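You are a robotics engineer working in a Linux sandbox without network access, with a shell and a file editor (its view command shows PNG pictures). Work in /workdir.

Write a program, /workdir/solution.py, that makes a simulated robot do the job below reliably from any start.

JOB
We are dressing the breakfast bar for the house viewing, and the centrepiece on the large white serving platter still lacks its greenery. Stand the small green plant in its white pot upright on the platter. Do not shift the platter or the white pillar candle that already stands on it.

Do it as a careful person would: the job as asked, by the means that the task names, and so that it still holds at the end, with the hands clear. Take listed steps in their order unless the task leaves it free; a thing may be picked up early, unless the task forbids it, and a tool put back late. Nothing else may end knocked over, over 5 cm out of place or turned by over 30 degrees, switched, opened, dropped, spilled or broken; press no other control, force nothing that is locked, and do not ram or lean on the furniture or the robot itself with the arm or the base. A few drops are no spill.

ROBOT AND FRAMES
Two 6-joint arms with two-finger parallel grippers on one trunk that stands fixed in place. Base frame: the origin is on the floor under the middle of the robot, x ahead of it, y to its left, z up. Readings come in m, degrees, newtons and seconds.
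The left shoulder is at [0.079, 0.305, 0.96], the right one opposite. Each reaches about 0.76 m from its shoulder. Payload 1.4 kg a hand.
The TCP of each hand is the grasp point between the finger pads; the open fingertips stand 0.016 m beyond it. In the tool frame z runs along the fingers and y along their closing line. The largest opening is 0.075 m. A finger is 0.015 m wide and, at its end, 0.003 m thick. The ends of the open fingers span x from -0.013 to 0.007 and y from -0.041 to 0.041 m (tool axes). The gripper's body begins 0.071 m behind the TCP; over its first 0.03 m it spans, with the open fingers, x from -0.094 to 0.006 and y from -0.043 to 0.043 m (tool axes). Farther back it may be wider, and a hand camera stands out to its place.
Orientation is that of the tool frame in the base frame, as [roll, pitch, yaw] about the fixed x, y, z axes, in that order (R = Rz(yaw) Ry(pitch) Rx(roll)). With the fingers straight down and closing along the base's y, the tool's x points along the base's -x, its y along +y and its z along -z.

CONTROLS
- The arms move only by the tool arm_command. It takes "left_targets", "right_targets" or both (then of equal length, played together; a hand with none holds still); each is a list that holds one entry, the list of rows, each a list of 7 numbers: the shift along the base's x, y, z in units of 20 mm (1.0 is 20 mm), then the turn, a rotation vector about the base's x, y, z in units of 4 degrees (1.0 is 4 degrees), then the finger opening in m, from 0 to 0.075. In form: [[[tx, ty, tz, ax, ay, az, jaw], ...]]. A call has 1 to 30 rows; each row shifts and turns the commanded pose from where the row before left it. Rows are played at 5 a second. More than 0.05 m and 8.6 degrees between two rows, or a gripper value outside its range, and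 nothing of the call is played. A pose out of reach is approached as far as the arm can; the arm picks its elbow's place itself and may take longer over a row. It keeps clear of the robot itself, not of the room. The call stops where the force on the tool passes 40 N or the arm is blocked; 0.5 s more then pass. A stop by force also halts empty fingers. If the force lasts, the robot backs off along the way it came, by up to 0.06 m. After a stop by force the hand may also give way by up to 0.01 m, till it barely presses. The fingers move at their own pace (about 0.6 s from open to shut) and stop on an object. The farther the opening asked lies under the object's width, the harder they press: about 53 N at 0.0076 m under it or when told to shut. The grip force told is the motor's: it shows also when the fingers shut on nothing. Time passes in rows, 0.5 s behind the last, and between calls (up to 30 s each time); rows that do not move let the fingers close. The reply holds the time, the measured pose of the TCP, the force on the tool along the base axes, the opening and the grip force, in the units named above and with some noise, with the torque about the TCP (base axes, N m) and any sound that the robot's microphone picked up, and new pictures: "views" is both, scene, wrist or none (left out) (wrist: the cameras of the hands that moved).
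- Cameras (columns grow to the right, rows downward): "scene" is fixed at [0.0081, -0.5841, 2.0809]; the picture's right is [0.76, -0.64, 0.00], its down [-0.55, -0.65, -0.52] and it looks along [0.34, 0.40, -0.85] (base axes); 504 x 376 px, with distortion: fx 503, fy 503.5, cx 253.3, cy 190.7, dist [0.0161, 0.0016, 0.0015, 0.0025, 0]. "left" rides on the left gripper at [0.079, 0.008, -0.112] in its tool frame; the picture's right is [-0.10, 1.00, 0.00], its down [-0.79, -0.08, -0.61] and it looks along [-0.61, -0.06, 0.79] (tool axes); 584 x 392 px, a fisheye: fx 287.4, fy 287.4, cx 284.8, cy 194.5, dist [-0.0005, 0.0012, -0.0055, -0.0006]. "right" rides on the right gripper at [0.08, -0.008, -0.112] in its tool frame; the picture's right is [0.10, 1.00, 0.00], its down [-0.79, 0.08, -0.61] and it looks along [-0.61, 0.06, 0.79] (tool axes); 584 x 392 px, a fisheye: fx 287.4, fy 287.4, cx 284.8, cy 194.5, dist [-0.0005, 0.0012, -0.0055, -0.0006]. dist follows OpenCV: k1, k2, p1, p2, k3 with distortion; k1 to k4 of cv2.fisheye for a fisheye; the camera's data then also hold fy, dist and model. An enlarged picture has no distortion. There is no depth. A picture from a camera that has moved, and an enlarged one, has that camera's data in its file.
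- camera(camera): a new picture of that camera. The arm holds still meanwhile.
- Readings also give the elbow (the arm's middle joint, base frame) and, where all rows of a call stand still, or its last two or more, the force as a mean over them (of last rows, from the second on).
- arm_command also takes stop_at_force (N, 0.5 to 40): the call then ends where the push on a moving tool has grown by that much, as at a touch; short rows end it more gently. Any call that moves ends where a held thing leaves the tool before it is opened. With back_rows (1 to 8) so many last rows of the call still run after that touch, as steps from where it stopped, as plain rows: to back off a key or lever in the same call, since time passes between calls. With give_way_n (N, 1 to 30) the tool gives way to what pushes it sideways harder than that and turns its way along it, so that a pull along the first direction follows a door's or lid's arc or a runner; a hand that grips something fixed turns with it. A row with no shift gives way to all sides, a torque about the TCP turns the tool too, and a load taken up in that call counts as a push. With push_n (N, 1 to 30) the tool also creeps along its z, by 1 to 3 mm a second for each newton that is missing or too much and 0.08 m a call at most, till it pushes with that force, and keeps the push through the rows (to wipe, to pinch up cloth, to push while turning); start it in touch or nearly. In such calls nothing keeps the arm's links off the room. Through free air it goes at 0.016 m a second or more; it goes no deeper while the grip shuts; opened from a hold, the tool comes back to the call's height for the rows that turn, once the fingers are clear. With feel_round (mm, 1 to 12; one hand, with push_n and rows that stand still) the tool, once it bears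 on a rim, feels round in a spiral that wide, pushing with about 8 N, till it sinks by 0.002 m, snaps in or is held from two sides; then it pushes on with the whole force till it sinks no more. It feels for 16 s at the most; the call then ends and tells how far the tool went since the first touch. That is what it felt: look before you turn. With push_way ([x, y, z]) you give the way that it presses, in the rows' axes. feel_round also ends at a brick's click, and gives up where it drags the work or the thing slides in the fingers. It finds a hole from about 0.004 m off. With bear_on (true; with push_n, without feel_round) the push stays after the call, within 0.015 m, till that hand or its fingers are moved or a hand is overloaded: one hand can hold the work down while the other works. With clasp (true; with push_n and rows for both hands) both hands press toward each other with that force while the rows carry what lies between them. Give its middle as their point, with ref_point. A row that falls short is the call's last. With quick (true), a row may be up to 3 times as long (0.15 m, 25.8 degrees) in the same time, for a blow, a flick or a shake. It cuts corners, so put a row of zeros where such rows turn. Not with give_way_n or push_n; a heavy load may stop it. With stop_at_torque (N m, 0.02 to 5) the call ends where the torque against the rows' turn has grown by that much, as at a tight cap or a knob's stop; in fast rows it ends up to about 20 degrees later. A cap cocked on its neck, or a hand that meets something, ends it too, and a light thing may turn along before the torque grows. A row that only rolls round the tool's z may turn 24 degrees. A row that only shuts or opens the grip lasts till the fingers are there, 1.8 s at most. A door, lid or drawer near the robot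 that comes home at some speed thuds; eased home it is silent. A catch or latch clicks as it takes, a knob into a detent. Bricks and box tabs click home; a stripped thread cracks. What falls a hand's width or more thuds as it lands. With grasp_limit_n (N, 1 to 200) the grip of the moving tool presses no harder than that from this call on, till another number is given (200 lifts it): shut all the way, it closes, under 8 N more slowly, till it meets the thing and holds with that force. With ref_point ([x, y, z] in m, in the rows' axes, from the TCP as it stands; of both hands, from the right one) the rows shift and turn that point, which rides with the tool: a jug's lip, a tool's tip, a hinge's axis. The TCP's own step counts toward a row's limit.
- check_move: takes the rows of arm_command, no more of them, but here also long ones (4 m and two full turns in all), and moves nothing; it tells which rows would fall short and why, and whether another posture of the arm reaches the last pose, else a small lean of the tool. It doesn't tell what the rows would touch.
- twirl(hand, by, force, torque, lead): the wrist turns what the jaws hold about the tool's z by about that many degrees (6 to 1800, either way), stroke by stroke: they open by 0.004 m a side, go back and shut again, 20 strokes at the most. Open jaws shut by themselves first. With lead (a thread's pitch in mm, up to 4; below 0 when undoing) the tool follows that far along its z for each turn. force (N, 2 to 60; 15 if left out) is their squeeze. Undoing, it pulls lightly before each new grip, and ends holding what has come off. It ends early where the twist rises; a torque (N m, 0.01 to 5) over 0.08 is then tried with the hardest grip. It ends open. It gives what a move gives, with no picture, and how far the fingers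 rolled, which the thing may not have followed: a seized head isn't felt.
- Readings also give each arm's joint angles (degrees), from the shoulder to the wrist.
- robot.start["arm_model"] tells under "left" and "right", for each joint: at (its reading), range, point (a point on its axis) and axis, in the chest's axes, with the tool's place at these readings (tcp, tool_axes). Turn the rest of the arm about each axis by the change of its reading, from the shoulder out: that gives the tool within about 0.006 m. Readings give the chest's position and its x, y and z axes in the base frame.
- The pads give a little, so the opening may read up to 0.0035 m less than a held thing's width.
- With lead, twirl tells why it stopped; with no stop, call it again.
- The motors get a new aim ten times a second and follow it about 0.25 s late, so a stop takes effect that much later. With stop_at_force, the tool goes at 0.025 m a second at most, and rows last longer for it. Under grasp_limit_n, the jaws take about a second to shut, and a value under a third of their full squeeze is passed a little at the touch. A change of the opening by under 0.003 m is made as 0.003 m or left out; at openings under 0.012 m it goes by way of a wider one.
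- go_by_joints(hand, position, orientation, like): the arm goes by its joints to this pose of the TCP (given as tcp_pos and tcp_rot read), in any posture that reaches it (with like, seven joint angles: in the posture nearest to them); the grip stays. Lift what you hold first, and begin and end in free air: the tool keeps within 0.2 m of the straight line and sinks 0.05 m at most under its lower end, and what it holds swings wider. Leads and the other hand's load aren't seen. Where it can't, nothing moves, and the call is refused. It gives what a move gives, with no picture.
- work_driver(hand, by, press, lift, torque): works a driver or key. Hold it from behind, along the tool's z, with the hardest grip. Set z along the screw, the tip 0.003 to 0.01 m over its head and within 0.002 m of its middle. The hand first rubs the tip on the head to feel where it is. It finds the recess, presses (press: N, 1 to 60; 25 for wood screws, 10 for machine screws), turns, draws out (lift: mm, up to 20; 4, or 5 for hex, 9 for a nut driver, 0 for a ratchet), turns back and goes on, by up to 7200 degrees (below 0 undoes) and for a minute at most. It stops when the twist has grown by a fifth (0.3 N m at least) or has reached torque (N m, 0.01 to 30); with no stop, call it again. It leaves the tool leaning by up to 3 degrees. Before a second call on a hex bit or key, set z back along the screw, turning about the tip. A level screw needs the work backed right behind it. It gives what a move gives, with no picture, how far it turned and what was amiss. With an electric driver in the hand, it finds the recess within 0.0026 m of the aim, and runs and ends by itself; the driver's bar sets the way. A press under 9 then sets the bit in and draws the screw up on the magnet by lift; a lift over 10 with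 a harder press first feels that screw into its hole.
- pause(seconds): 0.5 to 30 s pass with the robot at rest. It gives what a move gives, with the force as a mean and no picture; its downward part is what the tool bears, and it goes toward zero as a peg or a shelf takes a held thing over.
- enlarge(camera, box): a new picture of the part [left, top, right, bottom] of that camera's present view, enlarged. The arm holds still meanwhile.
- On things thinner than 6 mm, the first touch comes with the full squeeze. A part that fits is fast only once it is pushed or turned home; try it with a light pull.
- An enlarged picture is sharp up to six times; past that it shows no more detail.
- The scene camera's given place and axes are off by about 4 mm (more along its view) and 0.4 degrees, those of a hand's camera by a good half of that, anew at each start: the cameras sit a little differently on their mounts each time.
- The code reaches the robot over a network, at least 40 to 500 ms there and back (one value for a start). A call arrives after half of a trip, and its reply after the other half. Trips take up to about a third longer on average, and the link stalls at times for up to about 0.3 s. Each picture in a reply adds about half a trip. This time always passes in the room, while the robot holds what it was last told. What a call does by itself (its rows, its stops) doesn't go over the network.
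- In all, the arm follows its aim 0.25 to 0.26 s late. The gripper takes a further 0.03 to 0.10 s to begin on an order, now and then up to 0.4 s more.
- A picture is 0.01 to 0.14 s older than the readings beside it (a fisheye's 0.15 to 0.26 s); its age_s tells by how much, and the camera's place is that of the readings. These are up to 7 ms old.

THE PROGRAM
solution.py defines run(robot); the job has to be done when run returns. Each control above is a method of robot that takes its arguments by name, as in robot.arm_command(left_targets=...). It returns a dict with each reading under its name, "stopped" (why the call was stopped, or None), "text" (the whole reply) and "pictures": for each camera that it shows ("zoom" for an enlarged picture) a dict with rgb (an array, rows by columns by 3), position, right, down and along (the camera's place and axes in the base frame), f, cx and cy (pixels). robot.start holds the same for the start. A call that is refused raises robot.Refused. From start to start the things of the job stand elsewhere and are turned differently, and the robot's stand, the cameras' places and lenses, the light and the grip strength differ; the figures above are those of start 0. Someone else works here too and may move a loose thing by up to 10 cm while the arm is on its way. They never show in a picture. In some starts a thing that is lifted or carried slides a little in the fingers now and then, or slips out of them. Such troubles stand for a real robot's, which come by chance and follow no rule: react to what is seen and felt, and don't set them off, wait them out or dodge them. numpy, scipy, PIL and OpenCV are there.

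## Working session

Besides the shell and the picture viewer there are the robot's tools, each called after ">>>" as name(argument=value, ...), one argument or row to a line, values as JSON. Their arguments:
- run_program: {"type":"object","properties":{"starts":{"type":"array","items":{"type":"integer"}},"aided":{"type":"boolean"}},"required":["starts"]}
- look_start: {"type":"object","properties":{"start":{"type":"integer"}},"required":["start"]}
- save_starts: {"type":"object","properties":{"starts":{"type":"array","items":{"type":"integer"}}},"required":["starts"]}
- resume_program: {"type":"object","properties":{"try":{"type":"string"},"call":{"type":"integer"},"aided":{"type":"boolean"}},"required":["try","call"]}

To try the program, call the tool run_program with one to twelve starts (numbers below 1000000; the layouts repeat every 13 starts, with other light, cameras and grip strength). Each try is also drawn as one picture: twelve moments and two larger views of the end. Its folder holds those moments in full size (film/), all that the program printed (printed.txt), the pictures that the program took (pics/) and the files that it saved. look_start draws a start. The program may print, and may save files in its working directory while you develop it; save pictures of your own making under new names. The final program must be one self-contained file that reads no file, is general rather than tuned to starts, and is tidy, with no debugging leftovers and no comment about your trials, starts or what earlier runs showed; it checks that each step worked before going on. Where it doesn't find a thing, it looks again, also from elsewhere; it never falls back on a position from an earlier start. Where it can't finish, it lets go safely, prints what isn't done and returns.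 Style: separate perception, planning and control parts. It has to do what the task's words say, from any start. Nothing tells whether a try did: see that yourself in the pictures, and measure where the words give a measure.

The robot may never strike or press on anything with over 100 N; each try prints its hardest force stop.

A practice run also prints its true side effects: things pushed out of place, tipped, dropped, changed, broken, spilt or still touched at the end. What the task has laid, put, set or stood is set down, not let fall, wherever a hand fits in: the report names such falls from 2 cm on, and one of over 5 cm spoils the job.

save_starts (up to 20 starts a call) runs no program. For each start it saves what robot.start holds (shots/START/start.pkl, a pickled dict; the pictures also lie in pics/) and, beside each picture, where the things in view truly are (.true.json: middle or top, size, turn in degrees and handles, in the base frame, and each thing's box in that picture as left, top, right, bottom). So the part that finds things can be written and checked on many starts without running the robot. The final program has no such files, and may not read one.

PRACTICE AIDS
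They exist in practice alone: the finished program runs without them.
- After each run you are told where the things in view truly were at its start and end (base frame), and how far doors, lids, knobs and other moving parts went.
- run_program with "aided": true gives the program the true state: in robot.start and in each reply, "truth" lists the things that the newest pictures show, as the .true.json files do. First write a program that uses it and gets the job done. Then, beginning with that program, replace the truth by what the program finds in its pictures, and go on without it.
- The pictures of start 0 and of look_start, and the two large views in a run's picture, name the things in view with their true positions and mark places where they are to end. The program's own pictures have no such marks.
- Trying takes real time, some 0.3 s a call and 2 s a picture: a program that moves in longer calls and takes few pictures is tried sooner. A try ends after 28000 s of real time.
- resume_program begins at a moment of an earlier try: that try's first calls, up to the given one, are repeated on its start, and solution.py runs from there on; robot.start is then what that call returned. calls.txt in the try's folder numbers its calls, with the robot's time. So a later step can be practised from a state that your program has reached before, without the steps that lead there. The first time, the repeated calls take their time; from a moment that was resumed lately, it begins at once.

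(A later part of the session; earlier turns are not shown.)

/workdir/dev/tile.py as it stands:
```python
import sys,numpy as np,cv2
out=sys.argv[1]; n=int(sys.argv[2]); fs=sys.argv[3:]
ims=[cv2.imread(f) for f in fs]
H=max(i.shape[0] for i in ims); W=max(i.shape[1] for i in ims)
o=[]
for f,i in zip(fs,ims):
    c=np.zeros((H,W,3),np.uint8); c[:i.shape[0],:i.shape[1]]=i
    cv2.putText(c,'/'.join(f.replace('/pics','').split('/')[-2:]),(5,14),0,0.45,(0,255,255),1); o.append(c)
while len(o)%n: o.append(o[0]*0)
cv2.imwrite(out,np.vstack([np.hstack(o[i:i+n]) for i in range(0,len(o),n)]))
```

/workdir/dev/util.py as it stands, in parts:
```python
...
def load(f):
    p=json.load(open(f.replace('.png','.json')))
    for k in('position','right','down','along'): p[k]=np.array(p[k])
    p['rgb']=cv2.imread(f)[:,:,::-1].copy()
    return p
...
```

View /workdir/dev/t.png

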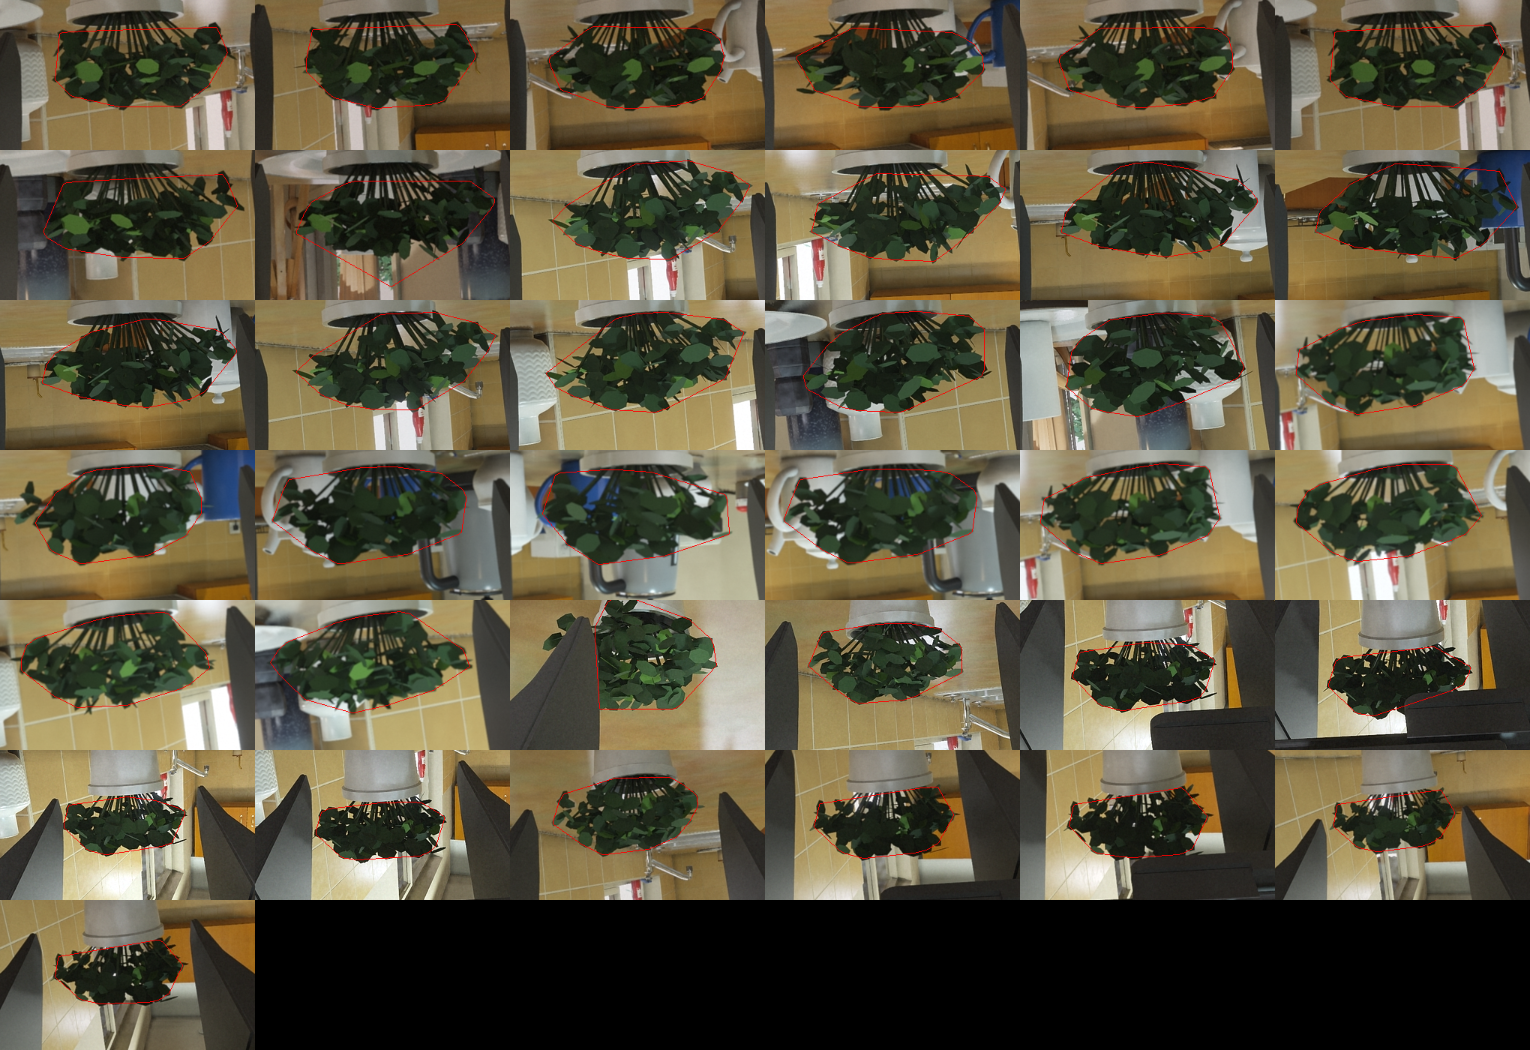

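```bash
cd /workdir; cat > dev/base2.py <<'E'
import numpy as np, cv2, pickle
from scipy.spatial.transform import Rotation as Rot
UP=np.array([0,0,1.])
def unit(v): return v/np.linalg.norm(v,axis=-1,keepdims=True)
def wrap(a): return (a+np.pi)%(2*np.pi)-np.pi
def turn(v): return Rot.from_rotvec(v).as_matrix()
def rv(R): return Rot.from_matrix(R).as_rotvec()
def dirv(h): return np.array([np.cos(np.radians(h)),np.sin(np.radians(h)),0])
class Kinematics:
    def __init__(s,start,hand):
        m=start['arm_model'][hand]; k=[0,1,3,4,5,6]; c=np.array(start['chest position'])
        s.at=np.radians(m['at'])[k]; s.lim=np.radians(m['range'])[k]
        s.pt=pt=np.array(m['point'])[k]+c; s.ax=ax=unit(np.array(m['axis'])[k]); s.R0=R=Rot.from_matrix(np.array(m['tool_axes']).T).as_matrix(); s.p0=np.array(m['tcp'])+c
        s.root=pt[0]
        t=np.linalg.lstsq(np.stack([ax[4],-ax[5]],1),pt[5]-pt[4],rcond=None)[0]
        W=pt[4]+t[0]*ax[4]
        s.offset=R.T@(s.p0-W)
        out=np.cross(ax[1],UP)
        pl=lambda P:(P-s.root)@out+1j*P[2]
        s.shoulder=pl(pt[1]); s.links=np.abs(np.diff([pl(pt[1]),pl(pt[2]),pl(pt[3]),pl(W)]))
        s.sign=np.array([np.sign(ax[0][2]),-1,-1,-1,np.sign(ax[4]@np.cross(R[:,2],ax[1])),np.sign(ax[5]@R[:,2])])
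        s.zero=s.raw(s.p0,R)[0]
    def raw(s,p,R):
        W=p-R@s.offset; d=(W-s.root)*[1,1,0]; out=unit(d); n=np.cross(UP,out); z=R[...,2]
        d4=(z*out).sum(-1)+1j*z[...,2]; side=np.arcsin(np.clip((z*n).sum(-1),-1,1)); d4=d4/np.abs(d4)
        a,b,c=s.links
        v=np.linalg.norm(d,axis=-1)+1j*W[...,2]-c*d4-s.shoulder; L=np.abs(v)
        bend=np.arccos(np.clip((L*L-a*a-b*b)/(2*a*b),-1,1))
        up=np.angle(v)+np.arctan2(b*np.sin(bend),a+b*np.cos(bend))
        wr=wrap(np.angle(d4)-(up-bend))
        y0=unit(n-(n*z).sum(-1)[...,None]*z); y=R[...,1]
        roll=np.arctan2((np.cross(y0,y)*z).sum(-1),(y0*y).sum(-1))
        return np.stack([np.arctan2(d[...,1],d[...,0]),up,-bend,wr,side,roll],-1),a+b-L
    def joints(s,p,R):
        raw,spare=s.raw(p,R)
        q=s.at+s.sign*wrap(raw-s.zero)
        q[...,5]=wrap(q[...,5])
        return q,spare
    def slack(s,p,R):
        q,spare=s.joints(p,R)
        return np.degrees(np.minimum(q-s.lim[:,0],s.lim[:,1]-q).min(-1)),spare
    def pose(s,q):
        R=np.eye(3); t=np.zeros(3)
        for i in range(6):
            Q=turn(s.ax[i]*(q[i]-s.at[i])); t=t+R@(s.pt[i]-Q@s.pt[i]); R=R@Q
        return R@s.p0+t,R@s.R0
def toolR(pitch,head):
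    p,h=np.broadcast_arrays(np.radians(pitch),np.radians(head))
    z=np.stack([np.cos(p)*np.cos(h),np.cos(p)*np.sin(h),-np.sin(p)],-1); y=np.stack([-np.sin(h),np.cos(h),0*h],-1)
    return np.stack([np.cross(y,z),y,z],-1)
def flipR(phi,head): return toolR(180-np.asarray(phi),np.asarray(head)+180)
HULL=np.array([[x,y,z] for x,z in((.005,.016),(-.01,.016),(-.092,-.046),(-.094,-.1),(.009,-.05)) for y in(-.043,.043)]+[[.092,y,z] for y in(-.02,.02) for z in(-.1,-.125)])
LOG=[]
class Arm:
    def __init__(s,robot,hand):
        s.r=robot; s.h=hand; s.k=Kinematics(robot.start,hand); s.read(robot.start); s.cp=s.p.copy(); s.cR=s.R.copy(); s.jaw=0.075
    def read(s,r):
        s.last=r; s.p=np.array(r[s.h+'_tcp_pos']); s.R=Rot.from_euler('xyz',r[s.h+'_tcp_rot'],degrees=True).as_matrix()
    def play(s,poses,jaw=None,hold=1,tag='',**kw):
        if jaw is not None: s.jaw=jaw
        rows=[]
        for p,R in poses:
            rows.append([*((p-s.cp)/.02),*(np.degrees(rv(R@s.cR.T))/4),s.jaw]); s.cp,s.cR=p,R
        rows+=[[0]*6+[s.jaw]]*hold
        rows=[[float(x) for x in r] for r in rows]
        for i in range(0,len(rows),30):
            r=s.r.arm_command(**{s.h+'_targets':[rows[i:i+30]]},**kw); s.read(r)
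            if r['stopped']: break
        qc=s.k.joints(s.cp,s.cR)[0]; qm=s.k.joints(s.p,s.R)[0]
        LOG.append(dict(hand=s.h,tag=tag,path=[s.k.joints(*x)[0] for x in poses],qc=qc,qm=qm,qr=r[s.h+'_joint angles'],F=r[s.h+'_force'],stop=r['stopped'],cp=s.cp,cR=s.cR,p=s.p,R=s.R,truth=r.get('truth'),pics=list(r['pictures'])))
        print('%-8s t%5.1f'%(tag,r['clock']),'err',((s.p-s.cp)*1000).round(1),'dq',np.degrees(qm-qc).round(1),'F',r[s.h+'_force'],'gap',r[s.h+'_finger_gap'],r[s.h+'_grasp_force'],(r['stopped'] or '')[:70])
        if r['stopped']: s.cp=s.p.copy(); s.cR=s.R.copy()
        return r
    def line(s,p=None,R=None,step=.025,astep=6,**kw):
        p=s.cp if p is None else np.array(p,float); R=s.cR if R is None else R
        w=rv(R@s.cR.T); n=int(max(1,np.ceil(np.linalg.norm(p-s.cp)/step),np.ceil(np.degrees(np.linalg.norm(w))/astep)))
        return s.play([(s.cp+(p-s.cp)*t,turn(w*t)@s.cR) for t in np.arange(1,n+1)/n],**kw)
    def lifted(s,q,z):
        q=q.copy()
        for _ in range(90):
            p,R=s.k.pose(q)
            if (p+HULL@R.T)[:,2].min()>=z: break
            q[1]-=np.radians(.5)
        return q
    def over(s,p,R,z=1.05,**kw):
        a=s.k.joints(s.cp,s.cR)[0]; b=s.k.joints(np.array(p),R)[0]
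        way=[a]+[s.lifted(a+(b-a)*t,z) for t in np.linspace(0,1,12)]+[b]
        fine=[x+(y-x)*t for x,y in zip(way,way[1:]) for t in np.arange(1,21)/20]
        poses=[]; last=(s.cp,s.cR)
        for q in fine:
            P,Q=s.k.pose(q)
            if np.linalg.norm(P-last[0])>.028 or np.degrees(np.linalg.norm(rv(Q@last[1].T)))>6.5: poses.append((P,Q)); last=(P,Q)
        return s.play(poses+[(np.array(p),R)],**kw)
def sproj(p,P):
    d=np.asarray(P,float)-p['position']
    return p['cx']+p['f']*d@p['right']/(d@p['along']), p['cy']+p['f']*d@p['down']/(d@p['along'])
def zoom(robot,P,h=45):
    p=robot.start['pictures']['scene']; u,v=sproj(p,P)
    return robot.enlarge(camera='scene',box=[int(max(0,u-h*1.34)),int(max(0,v-h)),int(min(504,u+h*1.34)),int(min(376,v+h))])
def thing(r,name):
    for t in r.get('truth',[]):
        if name in t['name'] and 'goal' not in t['name']: return t
def axis_of(t):
    return np.array([*t['centre'][:2],.9])-.008*dirv(t['yaw'])
def rel(a,r,f):
    t=thing(r,'small pot')
    if t is None: print('  no plant'); return
    l=np.cross(UP,f); d=axis_of(t)-a.p
    print('      REL fwd %.1f lat %.1f tcpz %.1f'%(d@f*1000,d@l*1000,(a.p[2]-.9)*1000),t['centre'],'yaw',t['yaw'],'tilt',t['tilt'])
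def wproj(p,P):
    d=np.asarray(P,float)-p['position']; x,y,z=d@p['right'],d@p['down'],d@p['along']
    r=np.hypot(x,y); t=np.arctan2(r,z)
    return p['cx']+p['f']*t*x/r,p['cy']+p['f']*t*y/r
def wzoom(robot,hand,r,P,size=0.08):
    p=r['pictures'][hand]; u,v=wproj(p,P); h=p['f']*size/np.linalg.norm(P-p['position'])
    return robot.enlarge(camera=hand,box=[int(max(0,u-h*1.49)),int(max(0,v-h)),int(min(584,u+h*1.49)),int(min(392,v+h))])
E
cat > dev/exp6.py <<'E'
def run(robot):
    try: go(robot)
    finally: pickle.dump(LOG,open('log.pkl','wb'))
def go(robot):
    s=robot.start
    G=axis_of(thing(s,'small pot'))
    hand='right' if np.hypot(G[0]-.06,G[1]+.3)<.55 else 'left'
    a=Arm(robot,hand); d=G-a.k.root; rad=np.degrees(np.arctan2(d[1],d[0]))
    h=rad+(62 if hand=='right' else -62); f=dirv(h); R=flipR(48,h)
    print(hand,'heading',h,'from',(h+180-thing(s,'small pot')['yaw'])%360)
    if a.p[2]<1: a.line([a.p[0]-0.02,a.p[1],1.0],tag='up')
    for back,z,phi in((.11,.10,35),(.10,.075,40),(.075,.07,48)):
        p=G-back*f+z*UP; print(a.k.slack(p,flipR(phi,h)))
        r=(a.over if back==.11 else a.line)(p,flipR(phi,h),tag='look',views='both',hold=2); rel(a,r,f)
        t=thing(r,'small pot')
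        if t['tilt']>10: return
        G=axis_of(t)
    for back,z in((.05,.052),(.03,.043),(.015,.039),(.003,.038)):
        r=a.line(G-back*f+z*UP,R,step=.01,tag='in',views='wrist'); rel(a,r,f)
    zoom(robot,G+.05*UP)
    for j in(.066,.06,0):
        r=a.line(jaw=j,hold=4,grasp_limit_n=15,tag='close',views='wrist'); rel(a,r,f)
    zoom(robot,G+.05*UP)
    p=a.cp
    r=a.line(p+.05*UP,step=.008,tag='lift',views='wrist'); rel(a,r,f)
    r=a.line(p+.05*UP-.04*f,step=.015,tag='carry',views='wrist'); rel(a,r,f)
    r=a.line(p+.05*UP,step=.015,tag='carry',views='wrist'); rel(a,r,f)
    r=a.line(p,step=.008,tag='down',views='wrist'); rel(a,r,f)
    r=a.line(jaw=.075,hold=3,tag='open',views='wrist'); rel(a,r,f)
    r=a.line(p-.075*f+.035*UP,step=.01,tag='back',views='wrist'); rel(a,r,f)
E
cat dev/base2.py dev/exp6.py > solution.py
```

```text
(no output)
```

>>> run_program(
  starts=[3,5,7,8],
  aided=true,
)

```text
start 3: the program ran to its end; ended at 8 s after 2 calls; force stops 0; side effects: pot plant tipped; picture: runs/009_start3/film.png
truly, at the start (base frame, m): small pot plant middle [0.443, 0.053, 0.955], turned -173.0 degrees; serving platter middle [0.57, -0.22, 0.912], turned -90.0 degrees; pillar candle middle [0.57, -0.268, 0.964], turned -90.0 degrees; coaster middle [0.66, 0.26, 0.903], turned -90.0 degrees; teaspoon middle [0.715, 0.41, 0.907], turned -82.0 degrees; tealight middle [0.66, 0.14, 0.908], turned -90.0 degrees
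truly, at the end (base frame, m): small pot plant middle [0.389, 0.136, 0.931], turned -151.0 degrees; serving platter middle [0.57, -0.22, 0.912], turned -90.0 degrees; pillar candle middle [0.57, -0.268, 0.964], turned -90.0 degrees; tealight middle [0.66, 0.14, 0.908], turned -90.0 degrees; coaster middle [0.66, 0.26, 0.903], turned -90.0 degrees; teaspoon middle [0.715, 0.41, 0.907], turned -82.0 degrees
right heading 104.13570340894108 from 97.13570340894108
up       t  1.9 err [ 0.5  0.7 -4.7] dq [ 0.2  0.7  0.5 -0.5  0.   0.3] F [-0.2, 0.6, -2.2] gap 0.075 0.1 
(np.float64(7.566833998444747), np.float64(0.03261034295812154))
look     t  7.7 err [-0.4 -2.2  6.2] dq [-0.2 -1.1  0.3 -0.1  0.3 -0.2] F [0.0, -0.2, 0.8] gap 0.075 0.1 
      REL fwd 209.5 lat 32.9 tcpz 106.2 [0.387, 0.137, 0.933] yaw -156.0 tilt 70

start 5: the program ran to its end; ended at 35 s after 19 calls; force stops 0; side effects: none; picture: runs/009_start5/film.png
truly, at the start (base frame, m): small pot plant middle [0.479, 0.115, 0.955], turned 0.0 degrees; serving platter middle [0.57, -0.17, 0.912], turned -90.0 degrees; pillar candle middle [0.57, -0.218, 0.964], turned -90.0 degrees; coaster middle [0.66, 0.31, 0.903], turned -90.0 degrees; tealight middle [0.66, 0.19, 0.908], turned -90.0 degrees; teaspoon middle [0.715, 0.46, 0.907], turned -82.0 degrees; bar cupboard right door middle [0.388, 0.194, 0.492], turned to 0.0 degrees (shut 0.0, open 92.0)
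truly, at the end (base frame, m): small pot plant middle [0.478, 0.117, 0.955], turned 1.0 degrees; serving platter middle [0.57, -0.17, 0.912], turned -90.0 degrees; pillar candle middle [0.57, -0.218, 0.964], turned -90.0 degrees; tealight middle [0.66, 0.19, 0.908], turned -90.0 degrees; coaster middle [0.66, 0.31, 0.903], turned -90.0 degrees; teaspoon middle [0.715, 0.46, 0.907], turned -82.0 degrees; mug middle [0.82, 0.28, 0.947], turned -120.0 degrees; mug middle [0.83, 0.42, 0.947], turned -70.0 degrees
truly, parts that move: bar cupboard right door turns from 0 (shut) to 92 (open) degrees: 0 at the start, 0 to 0 on the way, 0 at the end
8  0.9 -1.9] dq [-0.3  0.6 -0.2  0.1 -0.6 -0.3] F [4.3, 1.6, 0.0] gap 0.075 0.1 
      REL fwd 75.8 lat -0.9 tcpz 68.1 [0.479, 0.115, 0.955] yaw 0.0 tilt 0
in       t 12.2 err [ 1.1  2.2 -0.5] dq [-0.5  0.5 -0.3  0.2 -0.7 -0.5] F [2.9, 1.1, 1.0] gap 0.075 0.1 
      REL fwd 52.1 lat -1.2 tcpz 51.5 [0.479, 0.115, 0.955] yaw 0.0 tilt 0
in       t 13.6 err [1.7 1.9 0.1] dq [-0.4  0.5 -0.5  0.2 -0.5 -0.4] F [-0.4, -0.6, -0.4] gap 0.075 0.1 
      REL fwd 31.8 lat -1.8 tcpz 43.1 [0.479, 0.115, 0.955] yaw 0.0 tilt 0
in       t 14.9 err [1.1 0.7 1. ] dq [-0.2  0.2 -0.3  0.1 -0.5 -0.2] F [2.4, 1.0, 0.7] gap 0.075 0.0 
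      REL fwd 15.7 lat -1.1 tcpz 40.0 [0.479, 0.115, 0.955] yaw 0.0 tilt 0
in       t 16.1 err [0.8 0.5 1.1] dq [-0.2  0.1 -0.2  0.1 -0.5 -0.1] F [2.1, 0.3, -0.2] gap 0.075 0.1 
      REL fwd 3.5 lat -0.8 tcpz 39.1 [0.479, 0.115, 0.955] yaw 0.0 tilt 0
close    t 18.1 err [1.3 1.  0.5] dq [-0.2  0.1 -0.2  0.  -0.2 -0.2] F [3.5, 1.3, 1.0] gap 0.0659 0.1 
      REL fwd 4.0 lat -2.4 tcpz 38.5 [0.478, 0.115, 0.955] yaw 1.0 tilt 0
close    t 20.0 err [ 1.2  0.9 -0. ] dq [-0.2  0.2 -0.2  0.1 -0.1 -0. ] F [1.0, 0.4, -0.3] gap 0.0601 0.1 
      REL fwd 6.3 lat -2.4 tcpz 38.0 [0.478, 0.113, 0.955] yaw 4.0 tilt 1
close    t 22.4 err [ 1.5  0.8 -0.7] dq [-0.1  0.2 -0.1 -0.3 -0.1  0. ] F [2.8, 1.2, -0.1] gap 0.0502 12.2 
      REL fwd 10.1 lat 1.1 tcpz 37.3 [0.482, 0.11, 0.957] yaw 9.0 tilt 5
lift     t 25.3 err [ -2.    2.5 -12.6] dq [-0.2  1.   0.8  0.1  0.6 -0. ] F [-0.1, 0.5, -3.9] gap 0.0491 16.0 
      REL fwd 13.5 lat 1.4 tcpz 75.4 [0.479, 0.108, 0.993] yaw 6.0 tilt 8
carry    t 26.8 err [ -2.6  -0.4 -10.6] dq [0.3 0.8 0.5 0.1 1.2 0.2] F [-2.7, -0.6, -3.6] gap 0.0491 16.2 
      REL fwd 15.4 lat 0.4 tcpz 77.4 [0.475, 0.143, 0.996] yaw 6.0 tilt 8
carry    t 28.3 err [-0.5  2.9 -9.2] dq [-0.3  1.2 -0.2  0.8  0.6 -0.6] F [3.4, 1.4, -1.7] gap 0.0491 16.1 
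      REL fwd 12.9 lat 1.9 tcpz 78.8 [0.481, 0.109, 0.997] yaw 6.0 tilt 8
down     t 30.5 err [-1.   2.9  1.5] dq [-0.2 -0.5 -0.   0.7  0.7 -0.4] F [-2.1, 1.1, 0.4] gap 0.0491 16.1 
      REL fwd 12.8 lat 0.4 tcpz 39.5 [0.479, 0.109, 0.959] yaw 6.0 tilt 8
open     t 32.2 err [-0.7  2.9  1.6] dq [-0.2 -0.5  0.   0.5  0.7 -0.3] F [0.4, 0.3, 1.1] gap 0.075 0.2 
      REL fwd 4.0 lat 0.6 tcpz 39.6 [0.479, 0.117, 0.955] yaw 0.0 tilt 0
back     t 34.9 err [-0.9 -1.1 -4.3] dq [ 0.3 -0.   0.7 -0.7  0.7  0.5] F [-1.8, -1.3, -1.3] gap 0.075 0.1 
      REL fwd 75.0 lat 0.1 tcpz 68.7 [0.478, 0.117, 0.955] yaw 1.0 tilt 0

start 7: the program ran to its end; ended at 8 s after 2 calls; force stops 0; side effects: pot plant tipped; picture: runs/009_start7/film.png
truly, at the start (base frame, m): small pot plant middle [0.547, 0.161, 0.955], turned 84.0 degrees; serving platter middle [0.57, -0.17, 0.912], turned -90.0 degrees; pillar candle middle [0.57, -0.218, 0.964], turned -90.0 degrees; tealight middle [0.66, 0.19, 0.908], turned -90.0 degrees; coaster middle [0.66, 0.31, 0.903], turned -90.0 degrees; bar cupboard right door middle [0.388, 0.194, 0.492], turned to 0.0 degrees (shut 0.0, open 92.0)
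truly, at the end (base frame, m): small pot plant middle [0.474, 0.186, 0.948], turned 51.0 degrees; serving platter middle [0.57, -0.17, 0.912], turned -90.0 degrees; pillar candle middle [0.57, -0.218, 0.964], turned -90.0 degrees; coaster middle [0.66, 0.31, 0.903], turned -90.0 degrees; tealight middle [0.66, 0.19, 0.908], turned -90.0 degrees; teaspoon middle [0.715, 0.46, 0.907], turned -82.0 degrees; mug middle [0.82, 0.28, 0.947], turned -120.0 degrees; mug middle [0.83, 0.42, 0.947], turned -70.0 degrees; sugar bowl lid middle [0.78, 0.57, 0.976], turned -90.0 degrees; sugar bowl middle [0.78, 0.57, 0.932], turned -90.0 degrees
truly, parts that move: bar cupboard right door turns from 0 (shut) to 92 (open) degrees: 0 at the start, 0 to 0 on the way, 0 at the end
left heading -78.82966268436158 from 17.17033731563842
up       t  1.8 err [-0.8  1.5 -3.9] dq [-0.3  0.4  0.7 -0.3 -0.  -0.3] F [-0.1, 0.8, -2.2] gap 0.075 0.1 
(np.float64(9.129843217515877), np.float64(0.045790615311870564))
look     t  7.5 err [-0.1 -1.   5.4] dq [ 0.2 -0.9 -0.1 -0.2  0.4  0.3] F [-1.0, -0.5, 1.4] gap 0.075 0.0 
      REL fwd 67.6 lat -73.8 tcpz 105.4 [0.47, 0.186, 0.949] yaw 56.0 tilt 166

start 8: the program ran to its end; ended at 35 s after 19 calls; force stops 0; side effects: pot plant tipped; small pot plant was let fall 4 cm into its place; picture: runs/009_start8/film.png
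truly, at the start (base frame, m): small pot plant middle [0.481, 0.025, 0.955], turned -147.0 degrees; serving platter middle [0.57, -0.22, 0.912], turned -90.0 degrees; pillar candle middle [0.57, -0.268, 0.964], turned -90.0 degrees; coaster middle [0.66, 0.26, 0.903], turned -90.0 degrees; teaspoon middle [0.715, 0.41, 0.907], turned -82.0 degrees; tealight middle [0.66, 0.14, 0.908], turned -90.0 degrees
truly, at the end (base frame, m): small pot plant middle [0.412, 0.055, 0.931], turned -173.0 degrees; serving platter middle [0.569, -0.218, 0.912], turned -91.0 degrees; pillar candle middle [0.568, -0.266, 0.964], turned -91.0 degrees; tealight middle [0.66, 0.14, 0.908], turned -90.0 degrees; coaster middle [0.66, 0.26, 0.903], turned -90.0 degrees; teaspoon middle [0.715, 0.41, 0.907], turned -82.0 degrees; mug middle [0.82, 0.23, 0.947], turned -120.0 degrees
0.955] yaw -147.0 tilt 0
in       t 11.7 err [-0.2 -1.9 -4.7] dq [-0.3  0.7  0.   0.3 -0.4 -0.4] F [7.8, 1.3, 0.9] gap 0.075 0.1 
      REL fwd 51.8 lat -0.6 tcpz 47.3 [0.481, 0.025, 0.955] yaw -147.0 tilt 0
in       t 13.0 err [-0.3 -0.5  1.4] dq [ 0.  -0.2 -0.2  0.4  0.3 -0.1] F [3.3, -0.4, 2.0] gap 0.075 0.0 
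      REL fwd 30.4 lat -0.4 tcpz 44.4 [0.481, 0.025, 0.955] yaw -147.0 tilt 0
in       t 14.2 err [  5.2 -10.1   4.6] dq [-1.2 -0.5 -0.2  0.8  0.2 -0.3] F [6.6, -1.6, 5.0] gap 0.0747 0.1 
      REL fwd 25.8 lat 3.4 tcpz 43.6 [0.481, 0.025, 0.955] yaw -147.0 tilt 0
in       t 15.4 err [  9.3 -13.1   5. ] dq [-1.5 -0.9 -0.1  0.3  1.3 -0.1] F [0.8, -4.3, 3.6] gap 0.075 0.1 
      REL fwd 17.5 lat 7.0 tcpz 43.0 [0.481, 0.025, 0.955] yaw -147.0 tilt 0
close    t 17.5 err [ 1.8 -2.4  4.5] dq [-0.2 -0.9  0.2 -0.2  0.8 -0.1] F [0.4, -0.6, 1.1] gap 0.066 0.8 
      REL fwd 10.8 lat 0.1 tcpz 42.5 [0.481, 0.031, 0.955] yaw -153.0 tilt 0
close    t 19.5 err [ 1.6 -2.2  4. ] dq [-0.1 -0.8  0.2 -0.1  0.8 -0.2] F [-3.8, -1.8, 0.9] gap 0.0601 0.1 
      REL fwd 11.5 lat -2.1 tcpz 42.0 [0.483, 0.032, 0.955] yaw -151.0 tilt 0
close    t 21.9 err [ 1.  -2.4  2.3] dq [-0.1 -0.7  0.4 -0.1  0.7  0.2] F [2.1, 0.1, 1.2] gap 0.0493 14.3 
      REL fwd 14.9 lat -0.4 tcpz 40.3 [0.48, 0.035, 0.956] yaw -152.0 tilt 2
lift     t 25.1 err [ 1.5 -1.5 -4.2] dq [-0.2 -0.1  1.  -1.   0.2  0.1] F [-1.6, -0.7, -0.1] gap 0.0226 0.1 stopped in row 7 (right hand): the held thing left the tool; the comma
      REL fwd 41.1 lat 17.5 tcpz 83.8 [0.458, 0.06, 0.936] yaw -162.0 tilt 74
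carry    t 26.5 err [-0.4  0.  -7.9] dq [ 0.1  1.  -0.4  0.6  0.4  0.2] F [-0.6, -0.5, -2.4] gap 0.0 0.1 
      REL fwd 79.2 lat 15.9 tcpz 80.1 [0.458, 0.06, 0.936] yaw -162.0 tilt 74
carry    t 27.9 err [-2.6 -1.5 -4. ] dq [-0.1  0.1  0.7  0.4 -0.4 -0.2] F [-3.1, -1.7, -1.8] gap 0.0 0.1 
      REL fwd 40.4 lat 13.4 tcpz 84.0 [0.458, 0.06, 0.936] yaw -162.0 tilt 74
down     t 30.1 err [ 6.7  3.5 19.4] dq [-0.4 -0.8 -0.9 -1.7 -2.5  0.1] F [6.7, 1.1, 3.3] gap 0.0 0.0 
      REL fwd 38.9 lat 16.1 tcpz 57.4 [0.465, 0.063, 0.937] yaw -161.0 tilt 74
open     t 32.0 err [ 0.4  3.4 22.1] dq [-0.4 -0.8 -1.1  0.4 -3.9  0.1] F [-0.1, -1.5, 3.3] gap 0.0744 0.1 
      REL fwd 42.3 lat 43.3 tcpz 60.1 [0.431, 0.063, 0.936] yaw -171.0 tilt 70
back     t 34.6 err [-3.6  1.8  0.2] dq [ 0.2 -0.1  0.4  0.5 -0.6 -0. ] F [-3.9, 0.2, -1.7] gap 0.0744 0.1 
      REL fwd 113.2 lat 59.1 tcpz 73.2 [0.412, 0.055, 0.931] yaw -173.0 tilt 72
```

View /workdir/runs/009_start7/film.png

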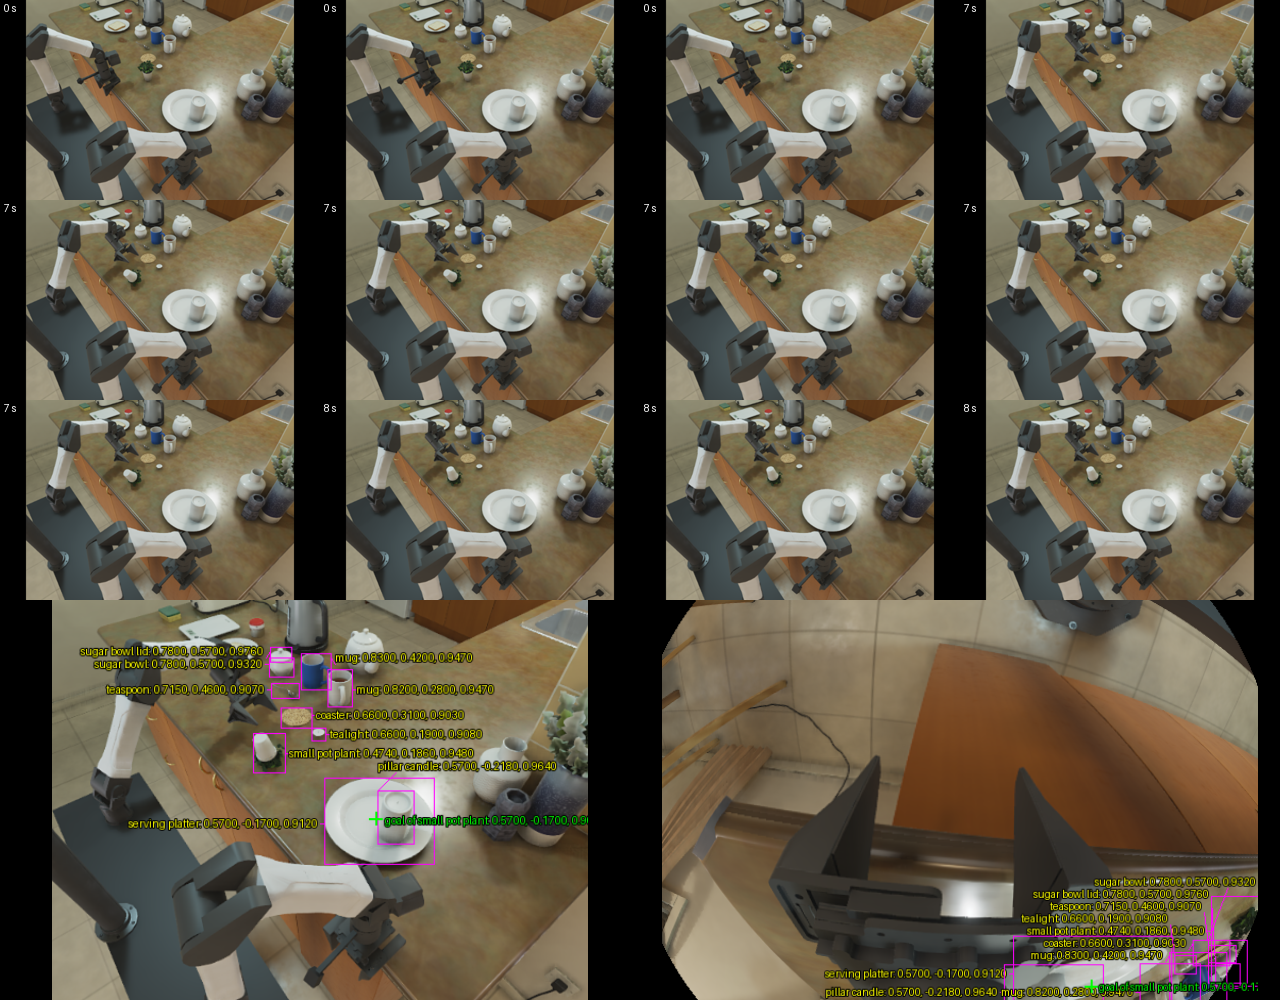

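View /workdir/runs/009_start3/film.png

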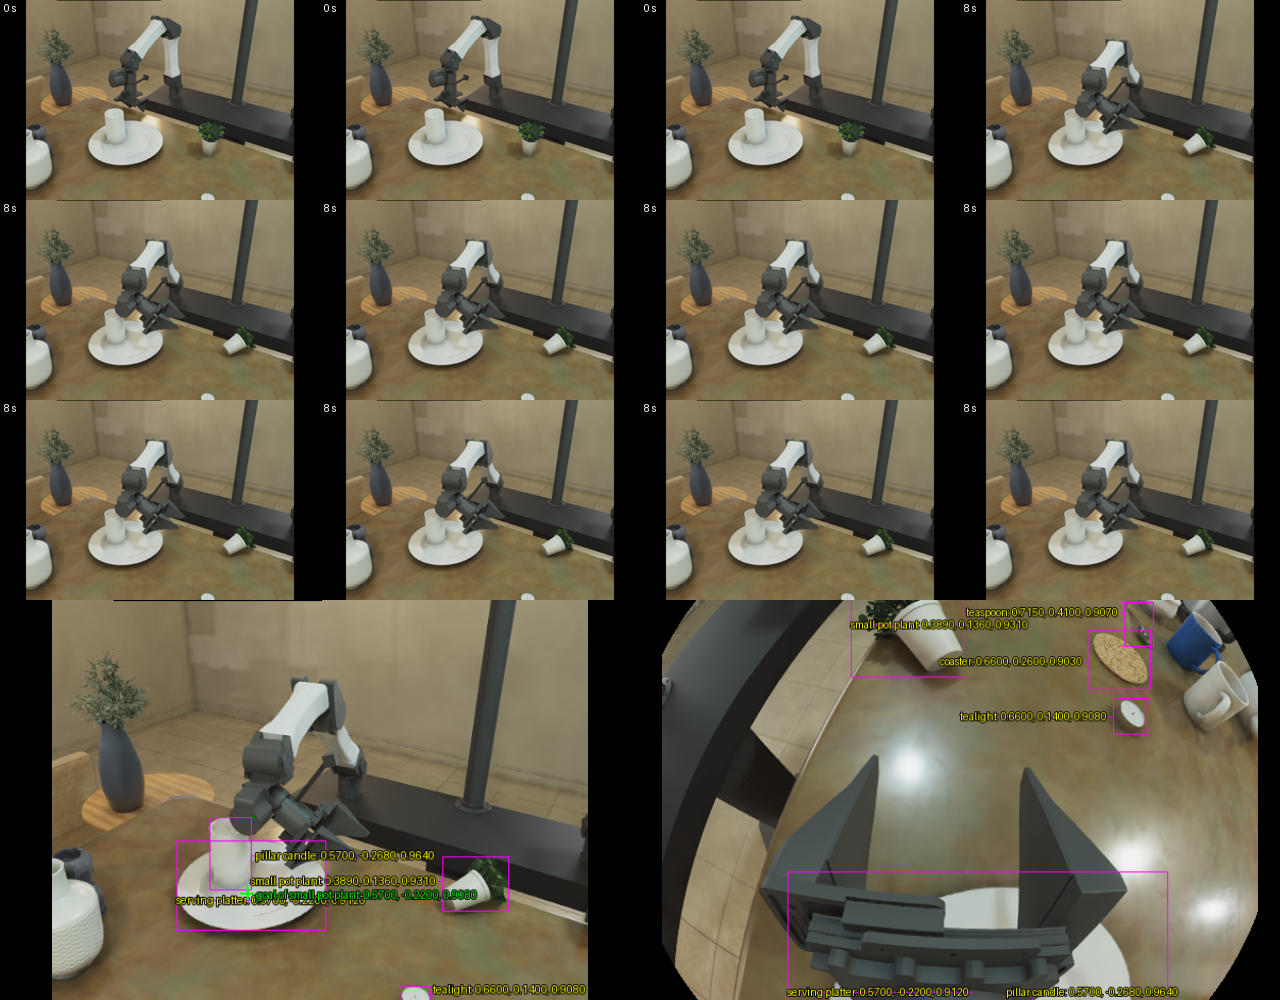

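```bash
cd /workdir; cat > dev/t3.py <<'E'
from base2 import *
import sys
for run,st,P in(('009_start3',3,(.443,.053)),('009_start7',7,(.547,.161)),('009_start5',5,(.479,.115)),('009_start8',8,(.481,.025))):
    L=pickle.load(open(f'runs/{run}/log.pkl','rb')); S=pickle.load(open(f'shots/{st}/start.pkl','rb')); k=Kinematics(S,L[0]['hand'])
    print(run)
    for q in L[1]['path'][::2]+L[1]['path'][-1:]:
        p,R=k.pose(q); H=p+HULL@R.T; d=np.hypot(np.maximum(np.linalg.norm(H[:,:2]-P,axis=1)-.055,0),np.maximum(H[:,2]-1.01,0))
        print('  ',p.round(3),'clear %.3f'%d.min(),'tcp dist %.3f'%np.linalg.norm(p-[*P,.955]))
E
python3 dev/t3.py; cat runs/009_start8/printed.txt | head -12; cat runs/009_start5/printed.txt | head -12
```

```text
009_start3
   [ 0.265 -0.376  1.027] clear 0.346 tcp dist 0.470
   [ 0.258 -0.359  1.071] clear 0.355 tcp dist 0.467
   [ 0.295 -0.322  1.074] clear 0.307 tcp dist 0.420
   [ 0.329 -0.281  1.08 ] clear 0.261 tcp dist 0.374
   [ 0.36  -0.239  1.086] clear 0.219 tcp dist 0.331
   [ 0.388 -0.197  1.09 ] clear 0.182 tcp dist 0.289
   [ 0.412 -0.158  1.09 ] clear 0.152 tcp dist 0.253
   [ 0.434 -0.118  1.091] clear 0.126 tcp dist 0.219
   [ 0.448 -0.078  1.104] clear 0.104 tcp dist 0.198
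   [ 0.464 -0.055  1.076] clear 0.071 tcp dist 0.164
   [ 0.477 -0.053  1.011] clear 0.047 tcp dist 0.124
   [ 0.478 -0.053  1.   ] clear 0.046 tcp dist 0.120
009_start7
   [0.271 0.248 1.026] clear 0.158 tcp dist 0.298
   [0.255 0.249 1.071] clear 0.222 tcp dist 0.327
   [0.28  0.231 1.077] clear 0.202 tcp dist 0.302
   [0.308 0.217 1.081] clear 0.172 tcp dist 0.276
   [0.339 0.208 1.084] clear 0.143 tcp dist 0.250
   [0.371 0.205 1.087] clear 0.116 tcp dist 0.224
   [0.405 0.208 1.088] clear 0.095 tcp dist 0.200
   [0.44  0.216 1.088] clear 0.082 tcp dist 0.180
   [0.471 0.232 1.095] clear 0.085 tcp dist 0.175
   [0.5   0.254 1.106] clear 0.090 tcp dist 0.184
   [0.519 0.259 1.043] clear 0.050 tcp dist 0.135
   [0.525 0.261 1.   ] clear 0.040 tcp dist 0.112
   [0.525 0.261 1.   ] clear 0.040 tcp dist 0.112
009_start5
   [0.266 0.376 1.027] clear 0.208 tcp dist 0.344
   [0.251 0.364 1.071] clear 0.242 tcp dist 0.357
   [0.273 0.338 1.072] clear 0.211 tcp dist 0.325
   [0.293 0.311 1.08 ] clear 0.184 tcp dist 0.298
   [0.315 0.288 1.084] clear 0.159 tcp dist 0.271
   [0.339 0.269 1.087] clear 0.138 tcp dist 0.246
   [0.363 0.252 1.091] clear 0.122 tcp dist 0.225
   [0.388 0.239 1.09 ] clear 0.107 tcp dist 0.205
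   [0.412 0.228 1.093] clear 0.099 tcp dist 0.191
   [0.434 0.219 1.105] clear 0.096 tcp dist 0.188
   [0.456 0.223 1.043] clear 0.054 tcp dist 0.141
   [0.464 0.225 1.   ] clear 0.046 tcp dist 0.120
   [0.464 0.225 1.   ] clear 0.046 tcp dist 0.120
009_start8
   [ 0.266 -0.376  1.027] clear 0.331 tcp dist 0.461
   [ 0.26  -0.359  1.071] clear 0.344 tcp dist 0.458
   [ 0.299 -0.325  1.075] clear 0.299 tcp dist 0.412
   [ 0.335 -0.288  1.081] clear 0.255 tcp dist 0.368
   [ 0.369 -0.25   1.086] clear 0.212 tcp dist 0.324
   [ 0.401 -0.212  1.089] clear 0.176 tcp dist 0.284
   [ 0.429 -0.177  1.09 ] clear 0.147 tcp dist 0.248
   [ 0.453 -0.142  1.091] clear 0.124 tcp dist 0.217
   [ 0.472 -0.106  1.102] clear 0.105 tcp dist 0.197
   [ 0.491 -0.081  1.082] clear 0.072 tcp dist 0.165
   [ 0.504 -0.079  1.016] clear 0.043 tcp dist 0.123
   [ 0.506 -0.079  1.   ] clear 0.043 tcp dist 0.116
right heading 99.59802888565522 from 66.59802888565525
up       t  1.8 err [ 0.5  1.1 -4. ] dq [ 0.2  0.6  0.4 -0.3  0.   0.3] F [-0.1, 1.3, -2.1] gap 0.075 0.1 
(np.float64(5.953867422864169), np.float64(0.023756686298840313))
look     t  7.2 err [-3.1 -1.6  6.8] dq [-0.1 -1.9  1.7 -0.6  0.3  0.1] F [-2.2, -0.5, 1.3] gap 0.075 0.1 
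      REL fwd 111.1 lat -3.3 tcpz 106.8 [0.481, 0.025, 0.955] yaw -147.0 tilt 0
(np.float64(12.428211387598743), np.float64(0.031225459673295264))
look     t  8.6 err [-0.7 -0.8  6.5] dq [-0.2 -0.4 -0.4  0.6 -0.6 -0.6] F [3.2, -0.2, 0.8] gap 0.075 0.1 
      REL fwd 100.6 lat -0.8 tcpz 81.5 [0.481, 0.025, 0.955] yaw -147.0 tilt 0
(np.float64(13.944428383189717), np.float64(0.029415309959848257))
look     t 10.0 err [-1.5 -1.8 -4.6] dq [-0.2  0.3  0.6  0.1 -0.4 -0.6] F [1.0, 0.8, -0.6] gap 0.075 0.1 
      REL fwd 76.5 lat -1.8 tcpz 65.4 [0.481, 0.025, 0.955] yaw -147.0 tilt 0
in       t 11.7 err [-0.2 -1.9 -4.7] dq [-0.3  0.7  0.   0.3 -0.4 -0.4] F [7.8, 1.3, 0.9] gap 0.075 0.1 
left heading -86.21673369762517 from 93.78326630237483
up       t  1.8 err [ 0.9 -1.2 -3. ] dq [ 0.3  0.7  0.1 -0.2 -0.   0.4] F [1.1, -1.1, -2.0] gap 0.075 0.0 
(np.float64(10.2274707248479), np.float64(0.08298428259390778))
look     t  7.5 err [0.3 2.8 2.9] dq [-0.3 -0.3 -0.5  0.3  0.4 -0.6] F [-1.9, -1.4, 0.1] gap 0.075 0.0 
      REL fwd 112.8 lat -0.4 tcpz 102.9 [0.479, 0.115, 0.955] yaw 0.0 tilt 0
(np.float64(17.87738200879885), np.float64(0.0941249756960505))
look     t  9.0 err [ 2.2  0.9 -0.6] dq [-0.2  0.9 -0.9  0.6 -0.6 -0.4] F [3.4, 1.7, 0.4] gap 0.075 0.0 
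      REL fwd 100.8 lat -2.3 tcpz 74.4 [0.479, 0.115, 0.955] yaw 0.0 tilt 0
(np.float64(22.360246573600634), np.float64(0.0972764705255218))
look     t 10.5 err [ 0.8  0.9 -1.9] dq [-0.3  0.6 -0.2  0.1 -0.6 -0.3] F [4.3, 1.6, 0.0] gap 0.075 0.1 
      REL fwd 75.8 lat -0.9 tcpz 68.1 [0.479, 0.115, 0.955] yaw 0.0 tilt 0
in       t 12.2 err [ 1.1  2.2 -0.5] dq [-0.5  0.5 -0.3  0.2 -0.7 -0.5] F [2.9, 1.1, 1.0] gap 0.075 0.1 
```

```bash
cd /workdir; ls runs/009_start5/pics/*.png | tr '\n' ' '; python3 dev/tile.py dev/t.png 3 $(ls runs/009_start5/pics/*_left.png runs/009_start5/pics/*zoom.png | sort | sed -n 2,16p)
```

```text
runs/009_start5/pics/000_left.png runs/009_start5/pics/000_right.png runs/009_start5/pics/000_scene.png runs/009_start5/pics/002_left.png runs/009_start5/pics/002_scene.png runs/009_start5/pics/003_left.png runs/009_start5/pics/003_scene.png runs/009_start5/pics/004_left.png runs/009_start5/pics/004_scene.png runs/009_start5/pics/005_left.png runs/009_start5/pics/006_left.png runs/009_start5/pics/007_left.png runs/009_start5/pics/008_left.png runs/009_start5/pics/010_zoom.png runs/009_start5/pics/011_left.png runs/009_start5/pics/012_left.png runs/009_start5/pics/013_left.png runs/009_start5/pics/015_zoom.png runs/009_start5/pics/016_left.png runs/009_start5/pics/017_left.png runs/009_start5/pics/018_left.png runs/009_start5/pics/020_left.png runs/009_start5/pics/021_left.png runs/009_start5/pics/022_left.png 
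```

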